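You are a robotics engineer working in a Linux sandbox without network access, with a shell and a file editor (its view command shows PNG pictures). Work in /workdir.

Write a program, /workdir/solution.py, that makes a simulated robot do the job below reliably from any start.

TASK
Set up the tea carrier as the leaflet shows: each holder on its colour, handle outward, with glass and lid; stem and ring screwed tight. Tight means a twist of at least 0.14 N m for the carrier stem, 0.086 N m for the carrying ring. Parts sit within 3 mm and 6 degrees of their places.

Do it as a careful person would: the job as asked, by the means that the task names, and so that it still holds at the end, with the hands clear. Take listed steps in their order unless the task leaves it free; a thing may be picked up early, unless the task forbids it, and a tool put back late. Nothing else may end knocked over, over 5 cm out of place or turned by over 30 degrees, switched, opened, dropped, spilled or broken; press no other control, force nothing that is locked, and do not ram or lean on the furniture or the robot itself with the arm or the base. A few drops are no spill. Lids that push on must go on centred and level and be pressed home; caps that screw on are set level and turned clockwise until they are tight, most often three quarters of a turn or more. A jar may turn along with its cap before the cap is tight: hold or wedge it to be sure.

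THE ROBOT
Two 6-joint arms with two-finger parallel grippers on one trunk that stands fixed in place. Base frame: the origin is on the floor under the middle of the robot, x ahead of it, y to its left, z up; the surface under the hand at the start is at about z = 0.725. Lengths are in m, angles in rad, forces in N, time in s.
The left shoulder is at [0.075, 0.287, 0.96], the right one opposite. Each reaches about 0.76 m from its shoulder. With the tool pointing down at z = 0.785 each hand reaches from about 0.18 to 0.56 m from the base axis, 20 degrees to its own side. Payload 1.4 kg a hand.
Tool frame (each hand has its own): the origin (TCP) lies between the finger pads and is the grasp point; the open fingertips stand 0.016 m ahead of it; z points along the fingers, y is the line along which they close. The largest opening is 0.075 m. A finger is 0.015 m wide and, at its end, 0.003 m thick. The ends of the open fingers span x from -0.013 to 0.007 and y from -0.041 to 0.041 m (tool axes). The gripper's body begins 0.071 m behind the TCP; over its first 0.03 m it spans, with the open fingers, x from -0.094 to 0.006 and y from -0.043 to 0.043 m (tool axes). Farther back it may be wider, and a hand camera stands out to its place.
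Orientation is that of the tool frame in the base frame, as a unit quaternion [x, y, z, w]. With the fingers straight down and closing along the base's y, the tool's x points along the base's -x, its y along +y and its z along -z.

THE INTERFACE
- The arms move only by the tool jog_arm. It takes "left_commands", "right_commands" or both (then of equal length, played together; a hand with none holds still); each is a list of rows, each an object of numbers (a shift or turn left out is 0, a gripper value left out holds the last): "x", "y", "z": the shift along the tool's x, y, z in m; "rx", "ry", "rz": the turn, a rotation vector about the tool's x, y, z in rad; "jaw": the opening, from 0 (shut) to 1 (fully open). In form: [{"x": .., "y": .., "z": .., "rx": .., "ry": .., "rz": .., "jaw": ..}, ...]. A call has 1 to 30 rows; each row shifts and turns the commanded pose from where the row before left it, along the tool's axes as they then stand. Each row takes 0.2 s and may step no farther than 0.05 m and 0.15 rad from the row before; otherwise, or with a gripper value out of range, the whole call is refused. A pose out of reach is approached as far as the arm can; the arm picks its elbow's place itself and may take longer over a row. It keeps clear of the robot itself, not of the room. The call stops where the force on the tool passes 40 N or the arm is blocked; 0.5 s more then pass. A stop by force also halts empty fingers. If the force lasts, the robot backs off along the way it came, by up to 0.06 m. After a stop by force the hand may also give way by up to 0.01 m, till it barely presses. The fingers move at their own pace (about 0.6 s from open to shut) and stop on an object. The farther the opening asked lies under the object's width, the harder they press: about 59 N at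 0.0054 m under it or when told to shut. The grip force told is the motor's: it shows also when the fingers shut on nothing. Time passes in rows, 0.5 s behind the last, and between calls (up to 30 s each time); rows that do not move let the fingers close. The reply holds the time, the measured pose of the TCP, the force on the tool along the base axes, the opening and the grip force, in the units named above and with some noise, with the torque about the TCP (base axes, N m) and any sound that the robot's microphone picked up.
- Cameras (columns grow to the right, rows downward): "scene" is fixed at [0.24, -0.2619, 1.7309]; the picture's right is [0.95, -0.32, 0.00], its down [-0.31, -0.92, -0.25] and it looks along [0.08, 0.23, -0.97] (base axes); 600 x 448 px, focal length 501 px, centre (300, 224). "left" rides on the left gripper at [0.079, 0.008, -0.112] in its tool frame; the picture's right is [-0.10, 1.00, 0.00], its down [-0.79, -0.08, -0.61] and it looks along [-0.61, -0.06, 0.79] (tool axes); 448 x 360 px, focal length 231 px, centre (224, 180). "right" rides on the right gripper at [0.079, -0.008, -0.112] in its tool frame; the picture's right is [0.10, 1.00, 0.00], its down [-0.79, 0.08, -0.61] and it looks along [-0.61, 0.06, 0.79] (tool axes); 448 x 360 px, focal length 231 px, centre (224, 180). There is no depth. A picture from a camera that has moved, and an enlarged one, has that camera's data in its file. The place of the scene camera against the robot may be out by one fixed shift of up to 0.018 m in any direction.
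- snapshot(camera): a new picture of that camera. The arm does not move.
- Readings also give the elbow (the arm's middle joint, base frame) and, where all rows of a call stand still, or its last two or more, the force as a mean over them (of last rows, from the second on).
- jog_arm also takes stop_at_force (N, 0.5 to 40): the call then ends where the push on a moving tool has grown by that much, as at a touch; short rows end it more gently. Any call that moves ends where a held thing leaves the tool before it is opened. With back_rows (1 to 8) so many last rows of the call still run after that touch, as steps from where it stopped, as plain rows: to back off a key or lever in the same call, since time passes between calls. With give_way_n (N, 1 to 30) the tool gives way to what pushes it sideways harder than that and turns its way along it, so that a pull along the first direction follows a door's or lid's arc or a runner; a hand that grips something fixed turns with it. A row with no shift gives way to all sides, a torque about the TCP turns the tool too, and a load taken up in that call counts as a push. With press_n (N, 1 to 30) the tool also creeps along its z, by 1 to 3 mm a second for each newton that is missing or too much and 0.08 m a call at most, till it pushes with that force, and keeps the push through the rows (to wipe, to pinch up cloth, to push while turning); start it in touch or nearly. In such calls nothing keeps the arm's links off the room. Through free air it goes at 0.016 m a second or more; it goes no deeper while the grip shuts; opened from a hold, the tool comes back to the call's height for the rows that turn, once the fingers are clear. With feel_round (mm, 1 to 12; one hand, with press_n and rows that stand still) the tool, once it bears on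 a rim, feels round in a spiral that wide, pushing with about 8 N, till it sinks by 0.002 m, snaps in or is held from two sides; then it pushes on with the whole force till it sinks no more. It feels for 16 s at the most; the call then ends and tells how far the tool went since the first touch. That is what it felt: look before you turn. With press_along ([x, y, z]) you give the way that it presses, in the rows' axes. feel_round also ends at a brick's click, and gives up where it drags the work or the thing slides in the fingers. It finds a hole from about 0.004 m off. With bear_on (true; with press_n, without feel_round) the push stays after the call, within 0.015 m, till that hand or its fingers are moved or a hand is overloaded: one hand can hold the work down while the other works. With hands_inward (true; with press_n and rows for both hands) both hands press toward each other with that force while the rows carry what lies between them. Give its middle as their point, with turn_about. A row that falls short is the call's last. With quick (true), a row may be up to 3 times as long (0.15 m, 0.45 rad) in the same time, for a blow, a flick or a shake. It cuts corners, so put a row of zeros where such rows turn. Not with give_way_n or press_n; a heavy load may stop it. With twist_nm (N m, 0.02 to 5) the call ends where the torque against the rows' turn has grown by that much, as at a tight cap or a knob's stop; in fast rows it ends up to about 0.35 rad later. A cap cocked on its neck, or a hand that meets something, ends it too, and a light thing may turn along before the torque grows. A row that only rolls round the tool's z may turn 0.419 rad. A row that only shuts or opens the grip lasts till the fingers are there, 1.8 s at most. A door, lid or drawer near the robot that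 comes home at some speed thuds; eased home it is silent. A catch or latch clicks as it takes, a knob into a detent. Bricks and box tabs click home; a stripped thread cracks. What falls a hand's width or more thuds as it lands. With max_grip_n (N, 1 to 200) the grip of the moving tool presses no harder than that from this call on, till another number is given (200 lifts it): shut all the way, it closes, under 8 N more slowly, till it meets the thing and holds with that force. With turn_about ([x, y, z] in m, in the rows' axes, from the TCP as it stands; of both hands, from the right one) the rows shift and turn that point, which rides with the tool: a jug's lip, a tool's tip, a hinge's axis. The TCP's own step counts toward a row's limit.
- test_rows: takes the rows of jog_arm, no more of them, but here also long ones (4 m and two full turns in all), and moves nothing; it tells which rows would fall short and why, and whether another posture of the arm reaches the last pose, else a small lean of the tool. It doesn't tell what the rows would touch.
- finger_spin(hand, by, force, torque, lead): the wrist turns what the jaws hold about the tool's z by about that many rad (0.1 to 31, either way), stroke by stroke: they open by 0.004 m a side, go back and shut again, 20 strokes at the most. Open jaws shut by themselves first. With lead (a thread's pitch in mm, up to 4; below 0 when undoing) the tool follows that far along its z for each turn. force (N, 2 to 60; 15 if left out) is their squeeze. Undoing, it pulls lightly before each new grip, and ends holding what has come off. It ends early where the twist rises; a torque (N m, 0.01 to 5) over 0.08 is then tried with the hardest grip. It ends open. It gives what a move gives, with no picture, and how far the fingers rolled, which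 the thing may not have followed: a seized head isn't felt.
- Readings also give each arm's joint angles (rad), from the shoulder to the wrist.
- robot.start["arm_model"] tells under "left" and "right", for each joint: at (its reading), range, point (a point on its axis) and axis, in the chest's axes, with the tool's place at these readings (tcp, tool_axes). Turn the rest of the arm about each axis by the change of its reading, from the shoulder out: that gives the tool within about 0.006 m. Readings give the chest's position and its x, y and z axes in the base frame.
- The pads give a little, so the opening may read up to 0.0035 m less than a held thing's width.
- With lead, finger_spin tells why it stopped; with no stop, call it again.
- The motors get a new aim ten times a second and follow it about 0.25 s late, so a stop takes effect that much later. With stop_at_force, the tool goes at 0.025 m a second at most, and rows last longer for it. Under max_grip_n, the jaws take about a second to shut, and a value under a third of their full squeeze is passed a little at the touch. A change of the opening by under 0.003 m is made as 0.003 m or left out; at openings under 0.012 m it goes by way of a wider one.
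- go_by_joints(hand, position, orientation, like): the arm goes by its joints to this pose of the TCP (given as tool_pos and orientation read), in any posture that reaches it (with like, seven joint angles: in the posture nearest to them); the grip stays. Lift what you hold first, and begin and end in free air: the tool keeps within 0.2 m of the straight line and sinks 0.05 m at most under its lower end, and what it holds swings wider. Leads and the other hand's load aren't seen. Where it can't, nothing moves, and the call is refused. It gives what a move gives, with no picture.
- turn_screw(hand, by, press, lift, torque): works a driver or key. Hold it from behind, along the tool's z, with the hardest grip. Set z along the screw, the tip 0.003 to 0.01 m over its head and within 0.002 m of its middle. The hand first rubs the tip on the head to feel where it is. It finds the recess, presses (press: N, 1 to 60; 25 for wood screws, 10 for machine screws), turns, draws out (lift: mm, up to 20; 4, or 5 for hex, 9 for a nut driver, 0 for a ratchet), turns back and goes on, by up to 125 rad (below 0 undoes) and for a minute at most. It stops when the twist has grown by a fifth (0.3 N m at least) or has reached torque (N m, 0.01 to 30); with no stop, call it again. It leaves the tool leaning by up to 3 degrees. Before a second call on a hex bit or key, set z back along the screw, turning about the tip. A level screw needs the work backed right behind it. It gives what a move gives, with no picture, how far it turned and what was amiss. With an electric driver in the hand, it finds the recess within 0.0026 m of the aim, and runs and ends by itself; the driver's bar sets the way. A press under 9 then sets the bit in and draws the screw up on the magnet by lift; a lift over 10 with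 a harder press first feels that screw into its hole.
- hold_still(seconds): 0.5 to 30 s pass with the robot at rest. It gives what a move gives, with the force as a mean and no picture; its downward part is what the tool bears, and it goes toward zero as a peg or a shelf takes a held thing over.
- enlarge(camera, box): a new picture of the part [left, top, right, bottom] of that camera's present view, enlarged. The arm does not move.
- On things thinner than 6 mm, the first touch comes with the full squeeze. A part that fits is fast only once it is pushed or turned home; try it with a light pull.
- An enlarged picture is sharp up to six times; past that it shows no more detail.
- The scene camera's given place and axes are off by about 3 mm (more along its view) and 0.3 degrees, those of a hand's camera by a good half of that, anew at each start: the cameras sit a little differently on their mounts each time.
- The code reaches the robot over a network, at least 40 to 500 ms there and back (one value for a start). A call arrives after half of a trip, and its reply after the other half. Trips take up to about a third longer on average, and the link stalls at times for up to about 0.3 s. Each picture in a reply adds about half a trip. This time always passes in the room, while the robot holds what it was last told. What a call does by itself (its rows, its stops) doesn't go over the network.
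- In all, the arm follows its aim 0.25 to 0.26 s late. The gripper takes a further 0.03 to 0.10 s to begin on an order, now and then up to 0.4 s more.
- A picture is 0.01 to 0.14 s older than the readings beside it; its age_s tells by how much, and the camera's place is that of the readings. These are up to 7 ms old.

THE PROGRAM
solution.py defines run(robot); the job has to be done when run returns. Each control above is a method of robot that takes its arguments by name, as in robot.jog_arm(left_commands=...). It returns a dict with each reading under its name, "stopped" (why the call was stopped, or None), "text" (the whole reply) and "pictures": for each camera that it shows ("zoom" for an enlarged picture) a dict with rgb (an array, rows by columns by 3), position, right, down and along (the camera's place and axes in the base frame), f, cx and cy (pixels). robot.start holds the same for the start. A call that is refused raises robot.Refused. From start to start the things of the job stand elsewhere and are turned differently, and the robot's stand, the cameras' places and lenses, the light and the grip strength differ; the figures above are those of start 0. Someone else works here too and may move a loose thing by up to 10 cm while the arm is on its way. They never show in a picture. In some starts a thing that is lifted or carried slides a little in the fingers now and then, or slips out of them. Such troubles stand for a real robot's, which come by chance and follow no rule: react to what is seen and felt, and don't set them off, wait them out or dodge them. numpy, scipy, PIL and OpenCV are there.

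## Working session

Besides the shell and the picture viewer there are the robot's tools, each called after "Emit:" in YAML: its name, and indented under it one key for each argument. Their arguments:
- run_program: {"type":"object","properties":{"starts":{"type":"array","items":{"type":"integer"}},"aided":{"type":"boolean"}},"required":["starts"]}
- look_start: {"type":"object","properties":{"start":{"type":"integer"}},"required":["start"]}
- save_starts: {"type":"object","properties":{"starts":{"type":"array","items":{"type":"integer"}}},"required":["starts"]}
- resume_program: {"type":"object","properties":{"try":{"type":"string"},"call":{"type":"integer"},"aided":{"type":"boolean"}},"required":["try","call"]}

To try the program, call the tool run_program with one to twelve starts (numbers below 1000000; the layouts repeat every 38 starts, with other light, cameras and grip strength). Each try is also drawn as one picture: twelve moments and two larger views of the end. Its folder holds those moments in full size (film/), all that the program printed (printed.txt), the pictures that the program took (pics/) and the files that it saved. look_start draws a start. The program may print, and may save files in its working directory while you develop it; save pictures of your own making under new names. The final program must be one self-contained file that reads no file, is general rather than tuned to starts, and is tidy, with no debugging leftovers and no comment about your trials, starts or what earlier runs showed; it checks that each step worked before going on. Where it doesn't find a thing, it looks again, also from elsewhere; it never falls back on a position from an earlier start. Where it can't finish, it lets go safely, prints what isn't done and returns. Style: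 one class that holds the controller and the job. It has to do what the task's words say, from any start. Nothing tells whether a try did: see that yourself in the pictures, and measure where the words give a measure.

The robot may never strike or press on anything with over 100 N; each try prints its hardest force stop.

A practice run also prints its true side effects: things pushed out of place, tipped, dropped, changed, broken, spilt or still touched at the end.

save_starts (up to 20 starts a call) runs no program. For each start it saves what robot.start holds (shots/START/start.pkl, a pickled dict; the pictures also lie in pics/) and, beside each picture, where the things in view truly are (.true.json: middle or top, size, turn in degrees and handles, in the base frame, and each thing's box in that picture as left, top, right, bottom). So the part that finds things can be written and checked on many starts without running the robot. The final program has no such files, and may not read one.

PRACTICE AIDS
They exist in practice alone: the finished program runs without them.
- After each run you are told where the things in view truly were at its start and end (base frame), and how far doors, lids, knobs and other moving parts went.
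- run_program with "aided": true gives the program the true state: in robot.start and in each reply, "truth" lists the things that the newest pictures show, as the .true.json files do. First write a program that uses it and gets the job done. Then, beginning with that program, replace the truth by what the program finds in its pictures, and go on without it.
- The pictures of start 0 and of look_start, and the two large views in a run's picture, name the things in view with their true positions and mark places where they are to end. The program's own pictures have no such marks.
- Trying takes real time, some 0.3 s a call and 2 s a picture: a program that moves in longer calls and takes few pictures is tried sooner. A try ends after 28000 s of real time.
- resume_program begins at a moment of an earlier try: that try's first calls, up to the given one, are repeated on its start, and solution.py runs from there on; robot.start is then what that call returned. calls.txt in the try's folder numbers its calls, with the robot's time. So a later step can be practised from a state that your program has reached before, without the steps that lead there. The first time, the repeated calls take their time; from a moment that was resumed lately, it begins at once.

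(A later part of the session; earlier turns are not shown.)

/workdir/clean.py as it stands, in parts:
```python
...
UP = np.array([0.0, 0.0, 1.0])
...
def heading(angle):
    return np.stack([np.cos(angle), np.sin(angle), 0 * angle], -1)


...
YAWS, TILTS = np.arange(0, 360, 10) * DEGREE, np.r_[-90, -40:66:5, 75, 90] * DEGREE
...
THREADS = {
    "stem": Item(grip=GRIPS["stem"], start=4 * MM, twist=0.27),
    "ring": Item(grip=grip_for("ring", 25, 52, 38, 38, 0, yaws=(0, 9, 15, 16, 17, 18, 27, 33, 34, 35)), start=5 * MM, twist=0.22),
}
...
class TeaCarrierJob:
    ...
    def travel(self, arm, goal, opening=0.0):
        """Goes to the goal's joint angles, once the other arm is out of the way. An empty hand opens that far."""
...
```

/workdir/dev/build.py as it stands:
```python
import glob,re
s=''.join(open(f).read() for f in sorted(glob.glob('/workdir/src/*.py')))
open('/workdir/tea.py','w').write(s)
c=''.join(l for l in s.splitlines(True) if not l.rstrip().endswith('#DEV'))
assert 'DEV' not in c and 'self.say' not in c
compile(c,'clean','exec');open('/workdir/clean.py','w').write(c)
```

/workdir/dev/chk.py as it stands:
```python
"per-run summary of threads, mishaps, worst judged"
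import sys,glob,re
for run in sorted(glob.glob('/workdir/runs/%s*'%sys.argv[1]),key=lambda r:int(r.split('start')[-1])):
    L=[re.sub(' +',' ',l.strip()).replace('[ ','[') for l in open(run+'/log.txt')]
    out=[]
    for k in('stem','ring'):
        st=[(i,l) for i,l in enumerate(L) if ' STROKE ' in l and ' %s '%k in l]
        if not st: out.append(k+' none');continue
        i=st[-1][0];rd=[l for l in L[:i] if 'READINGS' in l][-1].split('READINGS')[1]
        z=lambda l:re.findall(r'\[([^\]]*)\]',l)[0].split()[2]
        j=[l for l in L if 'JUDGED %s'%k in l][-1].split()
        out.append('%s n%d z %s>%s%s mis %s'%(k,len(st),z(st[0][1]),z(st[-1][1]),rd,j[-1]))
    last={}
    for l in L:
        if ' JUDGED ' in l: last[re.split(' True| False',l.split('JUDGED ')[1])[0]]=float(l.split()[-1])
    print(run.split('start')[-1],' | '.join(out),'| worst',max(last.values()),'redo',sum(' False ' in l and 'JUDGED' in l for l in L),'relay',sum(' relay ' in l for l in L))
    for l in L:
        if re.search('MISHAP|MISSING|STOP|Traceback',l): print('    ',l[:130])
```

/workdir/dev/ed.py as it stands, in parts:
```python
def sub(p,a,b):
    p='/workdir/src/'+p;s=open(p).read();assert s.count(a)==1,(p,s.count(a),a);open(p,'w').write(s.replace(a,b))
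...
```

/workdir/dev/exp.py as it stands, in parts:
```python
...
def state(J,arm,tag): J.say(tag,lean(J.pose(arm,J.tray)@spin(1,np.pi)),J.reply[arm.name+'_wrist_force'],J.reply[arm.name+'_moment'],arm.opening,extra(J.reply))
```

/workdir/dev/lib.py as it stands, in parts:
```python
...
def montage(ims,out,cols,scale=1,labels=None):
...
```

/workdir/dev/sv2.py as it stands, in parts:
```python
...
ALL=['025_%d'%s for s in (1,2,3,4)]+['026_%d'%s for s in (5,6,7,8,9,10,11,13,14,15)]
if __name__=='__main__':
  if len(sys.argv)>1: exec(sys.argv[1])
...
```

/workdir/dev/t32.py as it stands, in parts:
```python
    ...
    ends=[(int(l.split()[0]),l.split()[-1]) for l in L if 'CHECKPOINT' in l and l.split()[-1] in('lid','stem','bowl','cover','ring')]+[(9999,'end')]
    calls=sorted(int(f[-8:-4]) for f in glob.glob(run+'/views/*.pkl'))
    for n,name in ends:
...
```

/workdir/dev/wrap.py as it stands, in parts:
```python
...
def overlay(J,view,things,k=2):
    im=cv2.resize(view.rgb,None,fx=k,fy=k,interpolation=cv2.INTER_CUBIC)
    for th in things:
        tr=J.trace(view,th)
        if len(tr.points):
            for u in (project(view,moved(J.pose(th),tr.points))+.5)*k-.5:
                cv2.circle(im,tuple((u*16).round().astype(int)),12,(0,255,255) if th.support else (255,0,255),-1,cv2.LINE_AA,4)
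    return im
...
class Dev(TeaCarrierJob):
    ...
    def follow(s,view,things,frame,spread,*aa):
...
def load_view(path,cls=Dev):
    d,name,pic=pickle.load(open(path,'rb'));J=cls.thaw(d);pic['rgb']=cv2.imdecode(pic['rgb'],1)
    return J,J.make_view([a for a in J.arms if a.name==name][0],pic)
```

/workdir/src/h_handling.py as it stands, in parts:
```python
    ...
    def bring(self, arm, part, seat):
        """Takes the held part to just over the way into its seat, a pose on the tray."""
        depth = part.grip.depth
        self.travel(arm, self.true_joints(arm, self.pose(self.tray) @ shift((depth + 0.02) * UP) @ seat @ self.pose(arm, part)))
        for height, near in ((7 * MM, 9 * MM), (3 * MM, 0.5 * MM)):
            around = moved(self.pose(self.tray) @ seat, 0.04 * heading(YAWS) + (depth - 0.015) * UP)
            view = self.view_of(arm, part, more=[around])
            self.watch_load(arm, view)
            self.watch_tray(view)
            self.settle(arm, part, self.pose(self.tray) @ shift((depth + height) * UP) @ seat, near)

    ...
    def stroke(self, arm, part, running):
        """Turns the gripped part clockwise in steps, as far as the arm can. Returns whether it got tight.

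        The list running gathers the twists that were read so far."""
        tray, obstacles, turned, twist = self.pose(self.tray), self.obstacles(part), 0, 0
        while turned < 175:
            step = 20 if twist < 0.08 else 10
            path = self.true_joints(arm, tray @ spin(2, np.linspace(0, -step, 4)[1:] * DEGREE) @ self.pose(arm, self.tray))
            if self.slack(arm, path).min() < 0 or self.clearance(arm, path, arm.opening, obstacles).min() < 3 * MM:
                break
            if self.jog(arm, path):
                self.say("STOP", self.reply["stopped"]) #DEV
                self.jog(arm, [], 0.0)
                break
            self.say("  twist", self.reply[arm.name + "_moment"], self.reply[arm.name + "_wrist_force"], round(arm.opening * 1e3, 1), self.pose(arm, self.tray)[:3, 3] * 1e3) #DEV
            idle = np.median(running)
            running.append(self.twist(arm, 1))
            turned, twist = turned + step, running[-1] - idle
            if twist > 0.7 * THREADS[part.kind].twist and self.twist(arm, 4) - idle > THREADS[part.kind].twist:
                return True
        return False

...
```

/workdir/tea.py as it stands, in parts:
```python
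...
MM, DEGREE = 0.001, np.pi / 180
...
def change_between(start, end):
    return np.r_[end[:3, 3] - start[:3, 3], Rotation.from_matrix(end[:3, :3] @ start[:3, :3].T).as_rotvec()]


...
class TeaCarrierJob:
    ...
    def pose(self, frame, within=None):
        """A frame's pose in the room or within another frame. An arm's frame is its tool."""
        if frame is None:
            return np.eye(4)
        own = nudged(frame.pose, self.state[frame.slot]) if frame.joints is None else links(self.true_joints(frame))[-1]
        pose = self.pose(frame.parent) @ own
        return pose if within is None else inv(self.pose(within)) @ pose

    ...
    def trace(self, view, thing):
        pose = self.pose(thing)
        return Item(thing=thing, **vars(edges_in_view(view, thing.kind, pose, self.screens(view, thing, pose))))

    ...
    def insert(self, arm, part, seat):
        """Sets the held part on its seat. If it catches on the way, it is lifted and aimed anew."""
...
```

View /workdir/dev/m.png

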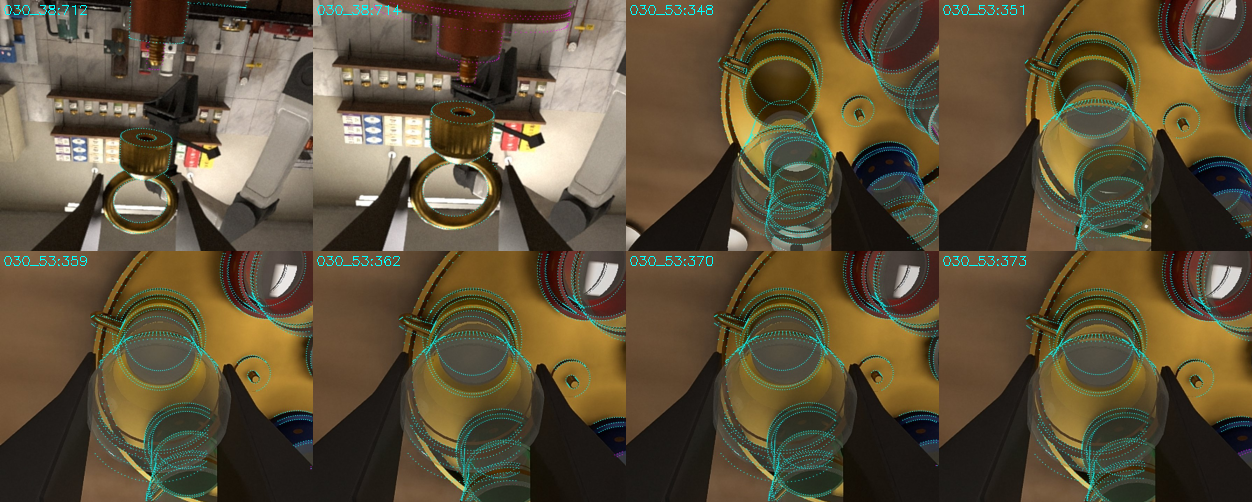

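```bash
cd /workdir && awk '$1>=322 && $1<=344' runs/030_start53/log.txt | cut -c1-120; grep -h -A14 "PLAN ring.*seat" runs/030_*/log.txt | grep PLAN | cut -c1-90; for r in runs/030_*; do awk '/PLAN ring/{f=1} /SEATED/{if(f)exit} f&&/follow/&&/cover:|bowl:|stem:|\[0, 0\]/' $r/log.txt | cut -c1-100; done
```

```text
322 t639 follow 322 [357, 341, 330, 349, 334] 0.2s glass:0.46 [-0.7 -0.2  0. ]
324 t642   miss [-0.25  1.28 -0.54  0.18  0.44  0.2 ]
325 t644   miss [-0.39  1.06  1.03  0.19 -0.12  0.17]
326 t644 follow 326 [304, 420, 361, 412, 390] 0.2s glass:0.54 [ 0.   0.8 -0. ]
327 t647   at [ 0.37  0.83  0.6   0.41 -0.11  0.24]
328 t649   opening 0.0484 21.2
330 t650 follow 330 [297, 277, 284, 283, 203] 0.2s glass:0.54 [ 0.6 -1.9  0. ]
330 t650   low [22 22 22 22 35 61 61 61 61 61] [0 0 0 0 0 0 0 0 0 0] 21
332 t654 follow 332 [151, 224, 219, 179, 197] 0.2s glass:0.41 [-3.8 -0.4  2.1]
332 t654 follow 332 [1391, 1396] 0.3s tray:0.67 [ 0.4 -0.  -0.1] holder:0.58 [ 0.4 -0.  -0.1] holder:0.49 [ 0.4 -0.  -0.
333 t657   miss [ 0.37 -2.2  -2.69 -0.38  0.04  0.09]
334 t660   miss [ 1.42 -0.55  0.17 -0.25 -0.16 -0.41]
335 t660 follow 335 [212, 214, 198, 191, 135] 0.2s glass:0.39 [-0.1 -0.1  0.2]
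335 t660 follow 335 [1345, 1352] 0.3s tray:0.66 [0.1 0.6 0.1] holder:0.58 [0.1 0.5 0.1] holder:0.53 [0.2 0.6 0.1] holder
336 t663   miss [-2.48  0.11 -5.42  0.01  0.25 -0.01]
337 t665   miss [ 1.46  1.09  7.38  0.47 -0.07  0.12]
338 t668   miss [ 1.44  0.43  0.99  0.04 -0.4  -0.15]
339 t670   miss [-1.45 -0.86 -4.58 -0.33  0.14 -0.04]
340 t673   miss [ 2.58  1.16  0.53  0.26 -0.41  0.33]
341 t675   miss [-0.63 -0.67 -4.36 -0.22  0.03 -0.01]
342 t678   miss [ 1.05 -0.44 -4.12 -0.2  -0.3  -0.01]
343 t680   miss [ 4.53  1.23 -2.61  0.16 -0.63 -0.15]
344 t682   miss [ 2.06  0.32 -2.78  0.03 -0.29 -0.27]
697 t1528 PLAN ring right 1.7247304879763186 seat 14.999999999999996
738 t1626 PLAN ring right 1.441765333443486 seat 19.977455999339337
779 t1527 PLAN ring left 1.097600218461606 seat 10.050150232714412
808 t1679 PLAN ring left 1.0815141078000723 seat 15.048821771472936
745 t1486 PLAN ring left 0.9667317495536717 seat 14.96601652785874
768 t1645 PLAN ring right 1.1847042487936168 seat 20.030404561900195
798 t1779 PLAN ring left 1.3629598868985648 seat 14.947726955660904
773 t1756 PLAN ring right 1.2218485343838552 seat 20.032524323912043
837 t1671 PLAN ring left 1.0253669183542613 seat 15.016551289076883
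766 t1507 PLAN ring right 7.14006145143724 seat 40.000000000000014
876 t2092 PLAN ring right 0.9863676767955764 seat 15.03738135170206
712 t1563 follow 712 [39, 0] 0.1s cover:0.44 [-0.7  0.   0.2]
714 t1566 follow 714 [0, 0] 0.2s 
734 t1616 follow 734 [951, 949] 0.4s tray:0.65 [ 0.8 -0.4  0. ] holder:0.56 [ 0.9 -0.4  0.1] holder:
736 t1622 follow 736 [809, 810] 0.4s tray:0.61 [-0.3 -0.3 -0.2] holder:0.43 [-0.3 -0.3 -0.2] holder:
738 t1626 follow 738 [950, 946] 0.5s tray:0.65 [-0.  -0.7 -0.2] holder:0.46 [-0.  -0.7 -0.2] holder:
750 t1651 follow 750 [40, 43] 0.2s cover:0.45 [-0.2 -0.5 -1.5]
752 t1654 follow 752 [73, 74] 0.3s bowl:0.69 [-0.5  0.  -0.4] cover:0.42 [-0.4  0.1 -0.5]
758 t1668 follow 758 [118, 122] 0.2s bowl:0.61 [-0.5 -0.2 -0.9] cover:0.38 [-0.5 -0.2 -0.9]
795 t1565 follow 795 [51, 59] 0.2s stem:0.45 [ 1.9  1.2 -1.5] cover:0.42 [ 2.2  0.7 -1.7]
797 t1568 follow 797 [132, 157] 0.2s stem:0.53 [-4.1 -1.1 -0.4] bowl:0.68 [-4.1 -1.1 -0.4] cover:0.6
803 t1580 follow 803 [209, 215] 0.2s bowl:0.71 [-0.5 -0.  -0.4] cover:0.64 [-0.6 -0.1 -0.4]
823 t1717 follow 823 [88, 91] 0.2s stem:0.48 [ 0.1  0.9 -0.1] cover:0.76 [ 0.2  0.8 -0.2]
825 t1720 follow 825 [144, 153] 0.2s stem:0.49 [0.3 0.2 0.2] bowl:0.72 [0.3 0.2 0.2] cover:0.75 [0.4
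829 t1728 follow 829 [209, 210] 0.2s bowl:0.80 [-0.  -0.4  0. ] cover:0.75 [-0.  -0.4  0. ]
761 t1524 follow 761 [46, 60] 0.2s stem:0.39 [ 2.9 -0.2 -1.3] cover:0.55 [ 3.1 -0.7 -1.5]
763 t1527 follow 763 [94, 116] 0.2s stem:0.34 [-2.2 -0.6 -0.3] bowl:0.61 [-2.2 -0.7 -0.3] cover:0.65
769 t1538 follow 769 [157, 161] 0.2s bowl:0.64 [-0.9 -0.2 -0.3] cover:0.59 [-0.9 -0.1 -0.3]
780 t1669 follow 780 [74, 74] 0.2s cover:0.57 [-0.7 -0.2 -0.9]
782 t1673 follow 782 [58, 67] 0.2s stem:0.41 [-0.1  0.6 -0.4] cover:0.68 [ 0.1  0.7 -0.4]
789 t1688 follow 789 [157, 156] 0.2s bowl:0.64 [-0.6 -0.1 -0.5] cover:0.63 [-0.5 -0.  -0.6]
815 t1825 follow 815 [57, 62] 0.2s cover:0.51 [-0.   1.  -1.2]
817 t1828 follow 817 [81, 107] 0.2s bowl:0.71 [-1. -2. -0.] cover:0.67 [-1. -2. -0.]
823 t1842 follow 823 [152, 157] 0.2s bowl:0.55 [ 0.2  1.  -0.8] cover:0.64 [ 0.2  0.9 -0.7]
787 t1784 follow 787 [43, 44] 0.2s cover:0.57 [ 0.5 -0.4 -1. ]
790 t1791 follow 790 [60, 70] 0.2s stem:0.32 [-1.6  0.7 -0.4] cover:0.61 [-1.3  0.8 -0.5]
795 t1802 follow 795 [132, 139] 0.2s bowl:0.70 [ 0.   0.3 -0.6] cover:0.50 [-0.   0.3 -0.5]
853 t1709 follow 853 [61, 87] 0.2s stem:0.40 [2.8 1.9 0.1] cover:0.77 [2.8 1.8 0.1]
855 t1712 follow 855 [122, 131] 0.2s stem:0.41 [-0.9 -1.7  0.3] bowl:0.56 [-1.  -1.6  0.3] cover:0.6
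859 t1719 follow 859 [191, 195] 0.2s bowl:0.67 [-0.6 -0.5 -0.2] cover:0.70 [-0.6 -0.6 -0.2]
778 t1532 follow 778 [292, 294] 0.2s glass:0.53 [-0.9  0.2 -0.3] lid:0.59 [-0.8  0.3 -0.4] lid:0.68 
780 t1535 follow 780 [354, 357] 0.3s glass:0.42 [ 0.  0. -0.] lid:0.64 [0.  0.1 0. ] lid:0.66 [ 0.  
783 t1540 follow 783 [293, 297] 0.2s lid:0.52 [-0.5  0.1 -0.3] lid:0.66 [-0.5  0.1 -0.2] bowl:0.66 [
890 t2122 follow 890 [14, 30] 0.1s stem:0.30 [ 0.7 -0.4 -1. ] cover:0.60 [ 1.2 -0.1 -1.4]
892 t2126 follow 892 [92, 94] 0.2s stem:0.39 [-1.6 -1.  -0.6] cover:0.62 [-1.3 -0.9 -0.7]
897 t2137 follow 897 [131, 119] 0.2s bowl:0.57 [ 0.2  0.2 -0.8] cover:0.57 [-0.1  0.  -0.5]
```

```bash
cd /workdir && cat > dev/t33.py <<'E'
import glob,sys,copy
sys.path.insert(0,'/workdir/dev')
from wrap import *
def trial(path):
    J,v=load_view(path);J.say=lambda *a:0;arm=v.arm
    if not arm.held: return
    p=arm.held
    J.follow(v,[p],arm.grip,np.r_[3*MM,0,3*MM,.02,.1,.05],3,.2);s1=p.support;P1=J.pose(p,arm)
    J,v=load_view(path);J.say=lambda *a:0;arm=v.arm;p=arm.held
    J.follow(v,[p],arm.grip,np.r_[.012,0,.012,.02,.25,.05],30,.2);P2=J.pose(p,arm)
    return p.kind,round(float(s1),2),round(float(p.support),2),change_between(P1,P2)*[1e3,1e3,1e3,57,57,57]
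if __name__=='__main__':
    for c in (331,333,335,348,351,359,362,370,384):
        f='/workdir/runs/030_start53/views/%04d.pkl'%c
        if os.path.exists(f): print(c,trial(f))
E
python dev/t33.py
```

```text
335 ('glass', 0.39, 0.44, array([-14.43,   0.9 ,  13.58,  -0.71,  -8.65,  -1.83]))
348 ('glass', 0.39, 0.39, array([-3.2 , -1.32,  4.3 ,  0.8 , -0.74,  1.98]))
351 ('glass', 0.37, 0.32, array([-11.55,  -2.35,  13.74,   0.89,  -3.57,   5.19]))
359 ('glass', 0.35, 0.35, array([0., 0., 0., 0., 0., 0.]))
362 ('glass', 0.36, 0.36, array([0., 0., 0., 0., 0., 0.]))
370 ('glass', 0.34, 0.34, array([0., 0., 0., 0., 0., 0.]))
384 ('glass', 0.32, 0.32, array([0., 0., 0., 0., 0., 0.]))
```

```bash
cd /workdir && grep -h SEATED runs/030_*/log.txt | awk 'NR%2==0' | cut -c1-80; cat > dev/t34.py <<'E'
import glob,sys,copy
sys.path.insert(0,'/workdir/dev')
from wrap import *
from lib import montage
ims=[];lab=[]
for c in (332,359):
  for sp,g in (((3*MM,.1),3),((6*MM,.15),30),((12*MM,.25),30),((8*MM,.15),150)):
    J,v=load_view('/workdir/runs/030_start53/views/%04d.pkl'%c);arm=v.arm;p=arm.held;P1=J.pose(p,arm)
    J.say=lambda *a:print(c,sorted(a[2])[::-1][:6],a[2][0],a[3:])
    J.follow(v,[p],arm.grip,np.r_[sp[0],0,sp[0],.02,sp[1],.05],g,.2)
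    print('  ',change_between(P1,J.pose(p,arm))*[1e3,1e3,1e3,57,57,57])
    ims.append(overlay(J,v,[p]));lab.append('%d %s'%(c,g))
montage(ims,'/workdir/dev/m.png',4,.4,lab)
E
python dev/t34.py
```

```text
758 t1668 SEATED [-0.2 -0.6  0.8] [-0.3  0.3 -0. ]
803 t1580 SEATED [-0.1 -0.1  0.8] [-0.3  0.7  0.2]
829 t1728 SEATED [-0.4 -0.5  1.1] [-0.4  0.9  0.6]
769 t1538 SEATED [ 0.3 -0.6  0.7] [-0.4  0.4  0.4]
789 t1688 SEATED [ 0.1 -0.8  0.6] [-0.3 -0.2 -0.3]
823 t1842 SEATED [ 0.1 -0.3  0.4] [-0.6  0.8  0.9]
795 t1802 SEATED [-0.2 -0.8  0.6] [-0.4  0.5  0.1]
859 t1719 SEATED [ 0.2 -0.5  0.5] [-0.2  0.5  0.6]
783 t1540 SEATED [ 0.  -0.9  0.7] [-0.4 -0.1 -0.2]
897 t2137 SEATED [ 0.  -0.   0.2] [-0.2  0.1  0.1]
332 [224, 195, 192, 177, 151] 151 ('0.2s', 'glass:0.41 [-3.8 -0.4  2.1]')
   [ 3.87  0.03 -2.08 -0.05  1.26 -0.5 ]
332 [306, 300, 279, 261, 261, 253] 151 ('1.2s', 'glass:0.54 [-0.9 -0.4 -7.2]')
   [ 0.95 -0.44  7.18  0.39  0.7  -0.41]
332 [305, 232, 222, 222, 220, 211] 151 ('1.2s', 'glass:0.56 [-1.5  0.1 -6.9]')
   [ 1.53  0.12  6.9  -0.12  1.01  0.12]
332 [347, 335, 318, 302, 297, 277] 151 ('5.8s', 'glass:0.55 [-1.6  0.2 -6.8]')
   [ 1.59  0.14  6.8  -0.13  0.97  1.84]
359 [201, 196, 173, 149, 149] 196 ('0.2s', 'glass:0.35 [ 0.  -0.1 -0. ]')
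   [-0.04 -0.06  0.    0.01 -0.05  0.18]
359 [220, 213, 205, 205, 205, 200] 196 ('1.2s', 'glass:0.35 [ 0.  -0.1 -0. ]')
   [-0.04 -0.06  0.    0.01 -0.05  0.18]
359 [214, 212, 206, 205, 196, 186] 196 ('1.2s', 'glass:0.35 [ 0.  -0.1 -0. ]')
   [-0.04 -0.06  0.    0.01 -0.05  0.18]
359 [258, 244, 236, 235, 228, 226] 196 ('5.9s', 'glass:0.36 [-4.6  1.  -5.8]')
   [ 2.86  1.21  6.75 -0.81  4.12 -1.44]
```

View /workdir/dev/m.png

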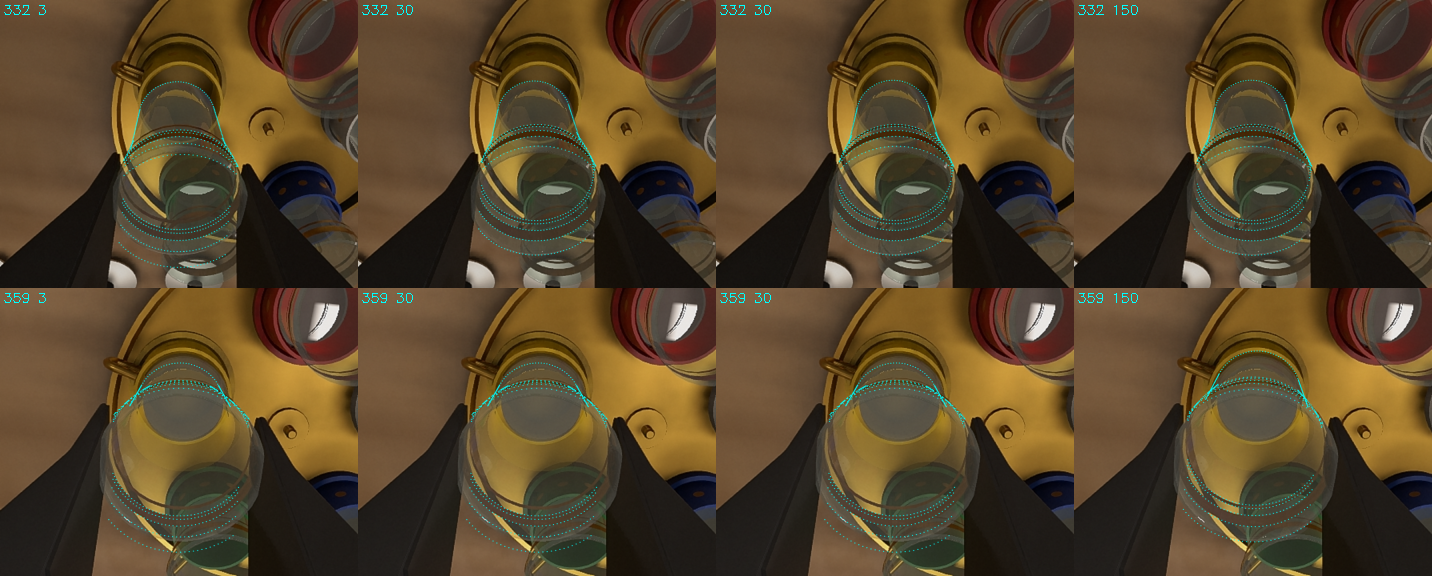

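```bash
cd /workdir && cat > dev/t33.py <<'E'
import glob,sys,copy,re
sys.path.insert(0,'/workdir/dev')
from wrap import *
cv2.setNumThreads(1)
def trial(path):
    J,v=load_view(path);J.say=lambda *a:0;arm=v.arm
    if not arm.held: return
    p=arm.held;st,co=J.state.copy(),J.covariance.copy()
    J.follow(v,[p],arm.grip,np.r_[3*MM,0,3*MM,.02,.1,.05],3,.2);s1=p.support;P1=J.pose(p,arm);n1=len(J.trace(v,p).points)
    J.state,J.covariance=st,co
    J.follow(v,[p],arm.grip,np.r_[6*MM,0,6*MM,.02,.15,.05],24,.2);P2=J.pose(p,arm)
    return p.kind,round(float(s1),2),n1,round(float(p.support),2),len(J.trace(v,p).points),change_between(P1,P2)*[1e3,1e3,1e3,57,57,57]
n=0
for run in sorted(glob.glob('/workdir/runs/030_*'))[int(sys.argv[1])::2]:
    for f in sorted(glob.glob(run+'/views/*.pkl')):
        r=trial(f)
        if r:
            n+=1
            if norm(r[-1][:3])>1.2 or norm(r[-1][3:5])>2: print(run[-2:],f[-8:-4],*r,flush=True)
print(n)
E
(OMP_NUM_THREADS=1 timeout 560 python dev/t33.py 0 > /tmp/a0 & OMP_NUM_THREADS=1 timeout 560 python dev/t33.py 1 > /tmp/a1; wait); cat /tmp/a0 /tmp/a1
```

```text
44 0544 stem 0.0 106 0.47 126 [18.8  -1.63 11.    0.87  2.81  0.3 ]
51 0250 glass 0.5 519 0.61 515 [ 0.68  0.12 -1.01 -0.1  -0.11 -0.97]
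330
53 0332 glass 0.41 538 0.54 579 [-2.92 -0.47  9.26  0.44 -0.56  0.08]
53 0335 glass 0.39 542 0.56 593 [-2.67 -0.22  9.24  0.2  -0.39 -0.18]
53 0348 glass 0.39 503 0.41 510 [-0.63  0.15  1.36 -0.4   0.16  1.22]
53 0351 glass 0.37 590 0.36 600 [-2.83 -1.16  1.    0.38 -1.42  3.01]
53 0382 glass 0.39 265 0.42 281 [ 9.03 -0.22 -3.65 -0.02  0.06  0.84]
53 0829 ring 0.36 175 0.44 177 [-0.31  0.14  0.14 -3.23 -0.83  3.6 ]
333
```

```bash
cd /workdir && grep -n "3 \* MM, 0.1, 3" src/h_handling.py; grep -n "around = moved" src/h_handling.py; ls runs | tail -3; cat solution.py
```

```text
172:                   for slid, turned, guesses in ((3 * MM, 0.1, 3), (0.012, 0.25, 30))):
249:            around = moved(self.pose(self.tray) @ seat, 0.04 * heading(YAWS) + (depth - 0.015) * UP)
030_start53
030_start56
030_start57
import sys
sys.path.insert(0,'/workdir/dev')
from wrap import *
def run(robot):
    J=Dev(Counter(robot));t0=time.time()
    try: J.run()
    except Exception: J.say(traceback.format_exc());print(traceback.format_exc()[-400:])
    print('real %.0f cpu %.0f calls %d'%(time.time()-t0,time.process_time(),J.robot.n))
```

```bash
cd /workdir && cat > dev/e4.py <<'E'
import sys;sys.path.insert(0,'/workdir/dev')
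from ed import *
sub('h_handling.py','((3 * MM, 0.1, 3), (0.012, 0.25, 30))','((0.006, 0.15, 24), (0.012, 0.25, 30))')
sub('h_handling.py','''        depth = part.grip.depth
        self.travel(''','''        depth, below = part.grip.depth, 0.04 if part is self.ring else 0.015
        self.travel(''')
sub('h_handling.py','0.04 * heading(YAWS) + (depth - 0.015) * UP)','0.04 * heading(YAWS) + (depth - below) * UP)')
sub('h_handling.py','''            if twist > 0.7 * THREADS[part.kind].twist and self.twist(arm, 4) - idle > THREADS[part.kind].twist:
                return True
''','''            if twist > 0.7 * THREADS[part.kind].twist:
                twist = self.twist(arm, 4) - idle
                if twist > THREADS[part.kind].twist:
                    print("The %s is tight at %.2f N m" % (part.name, twist))
                    return True
''')
E
python dev/e4.py && python dev/build.py && python -c "import clean" && wc clean.py
cp dev/sol_dev.py solution.py
```

```text
 1694 11400 94149 clean.py
```

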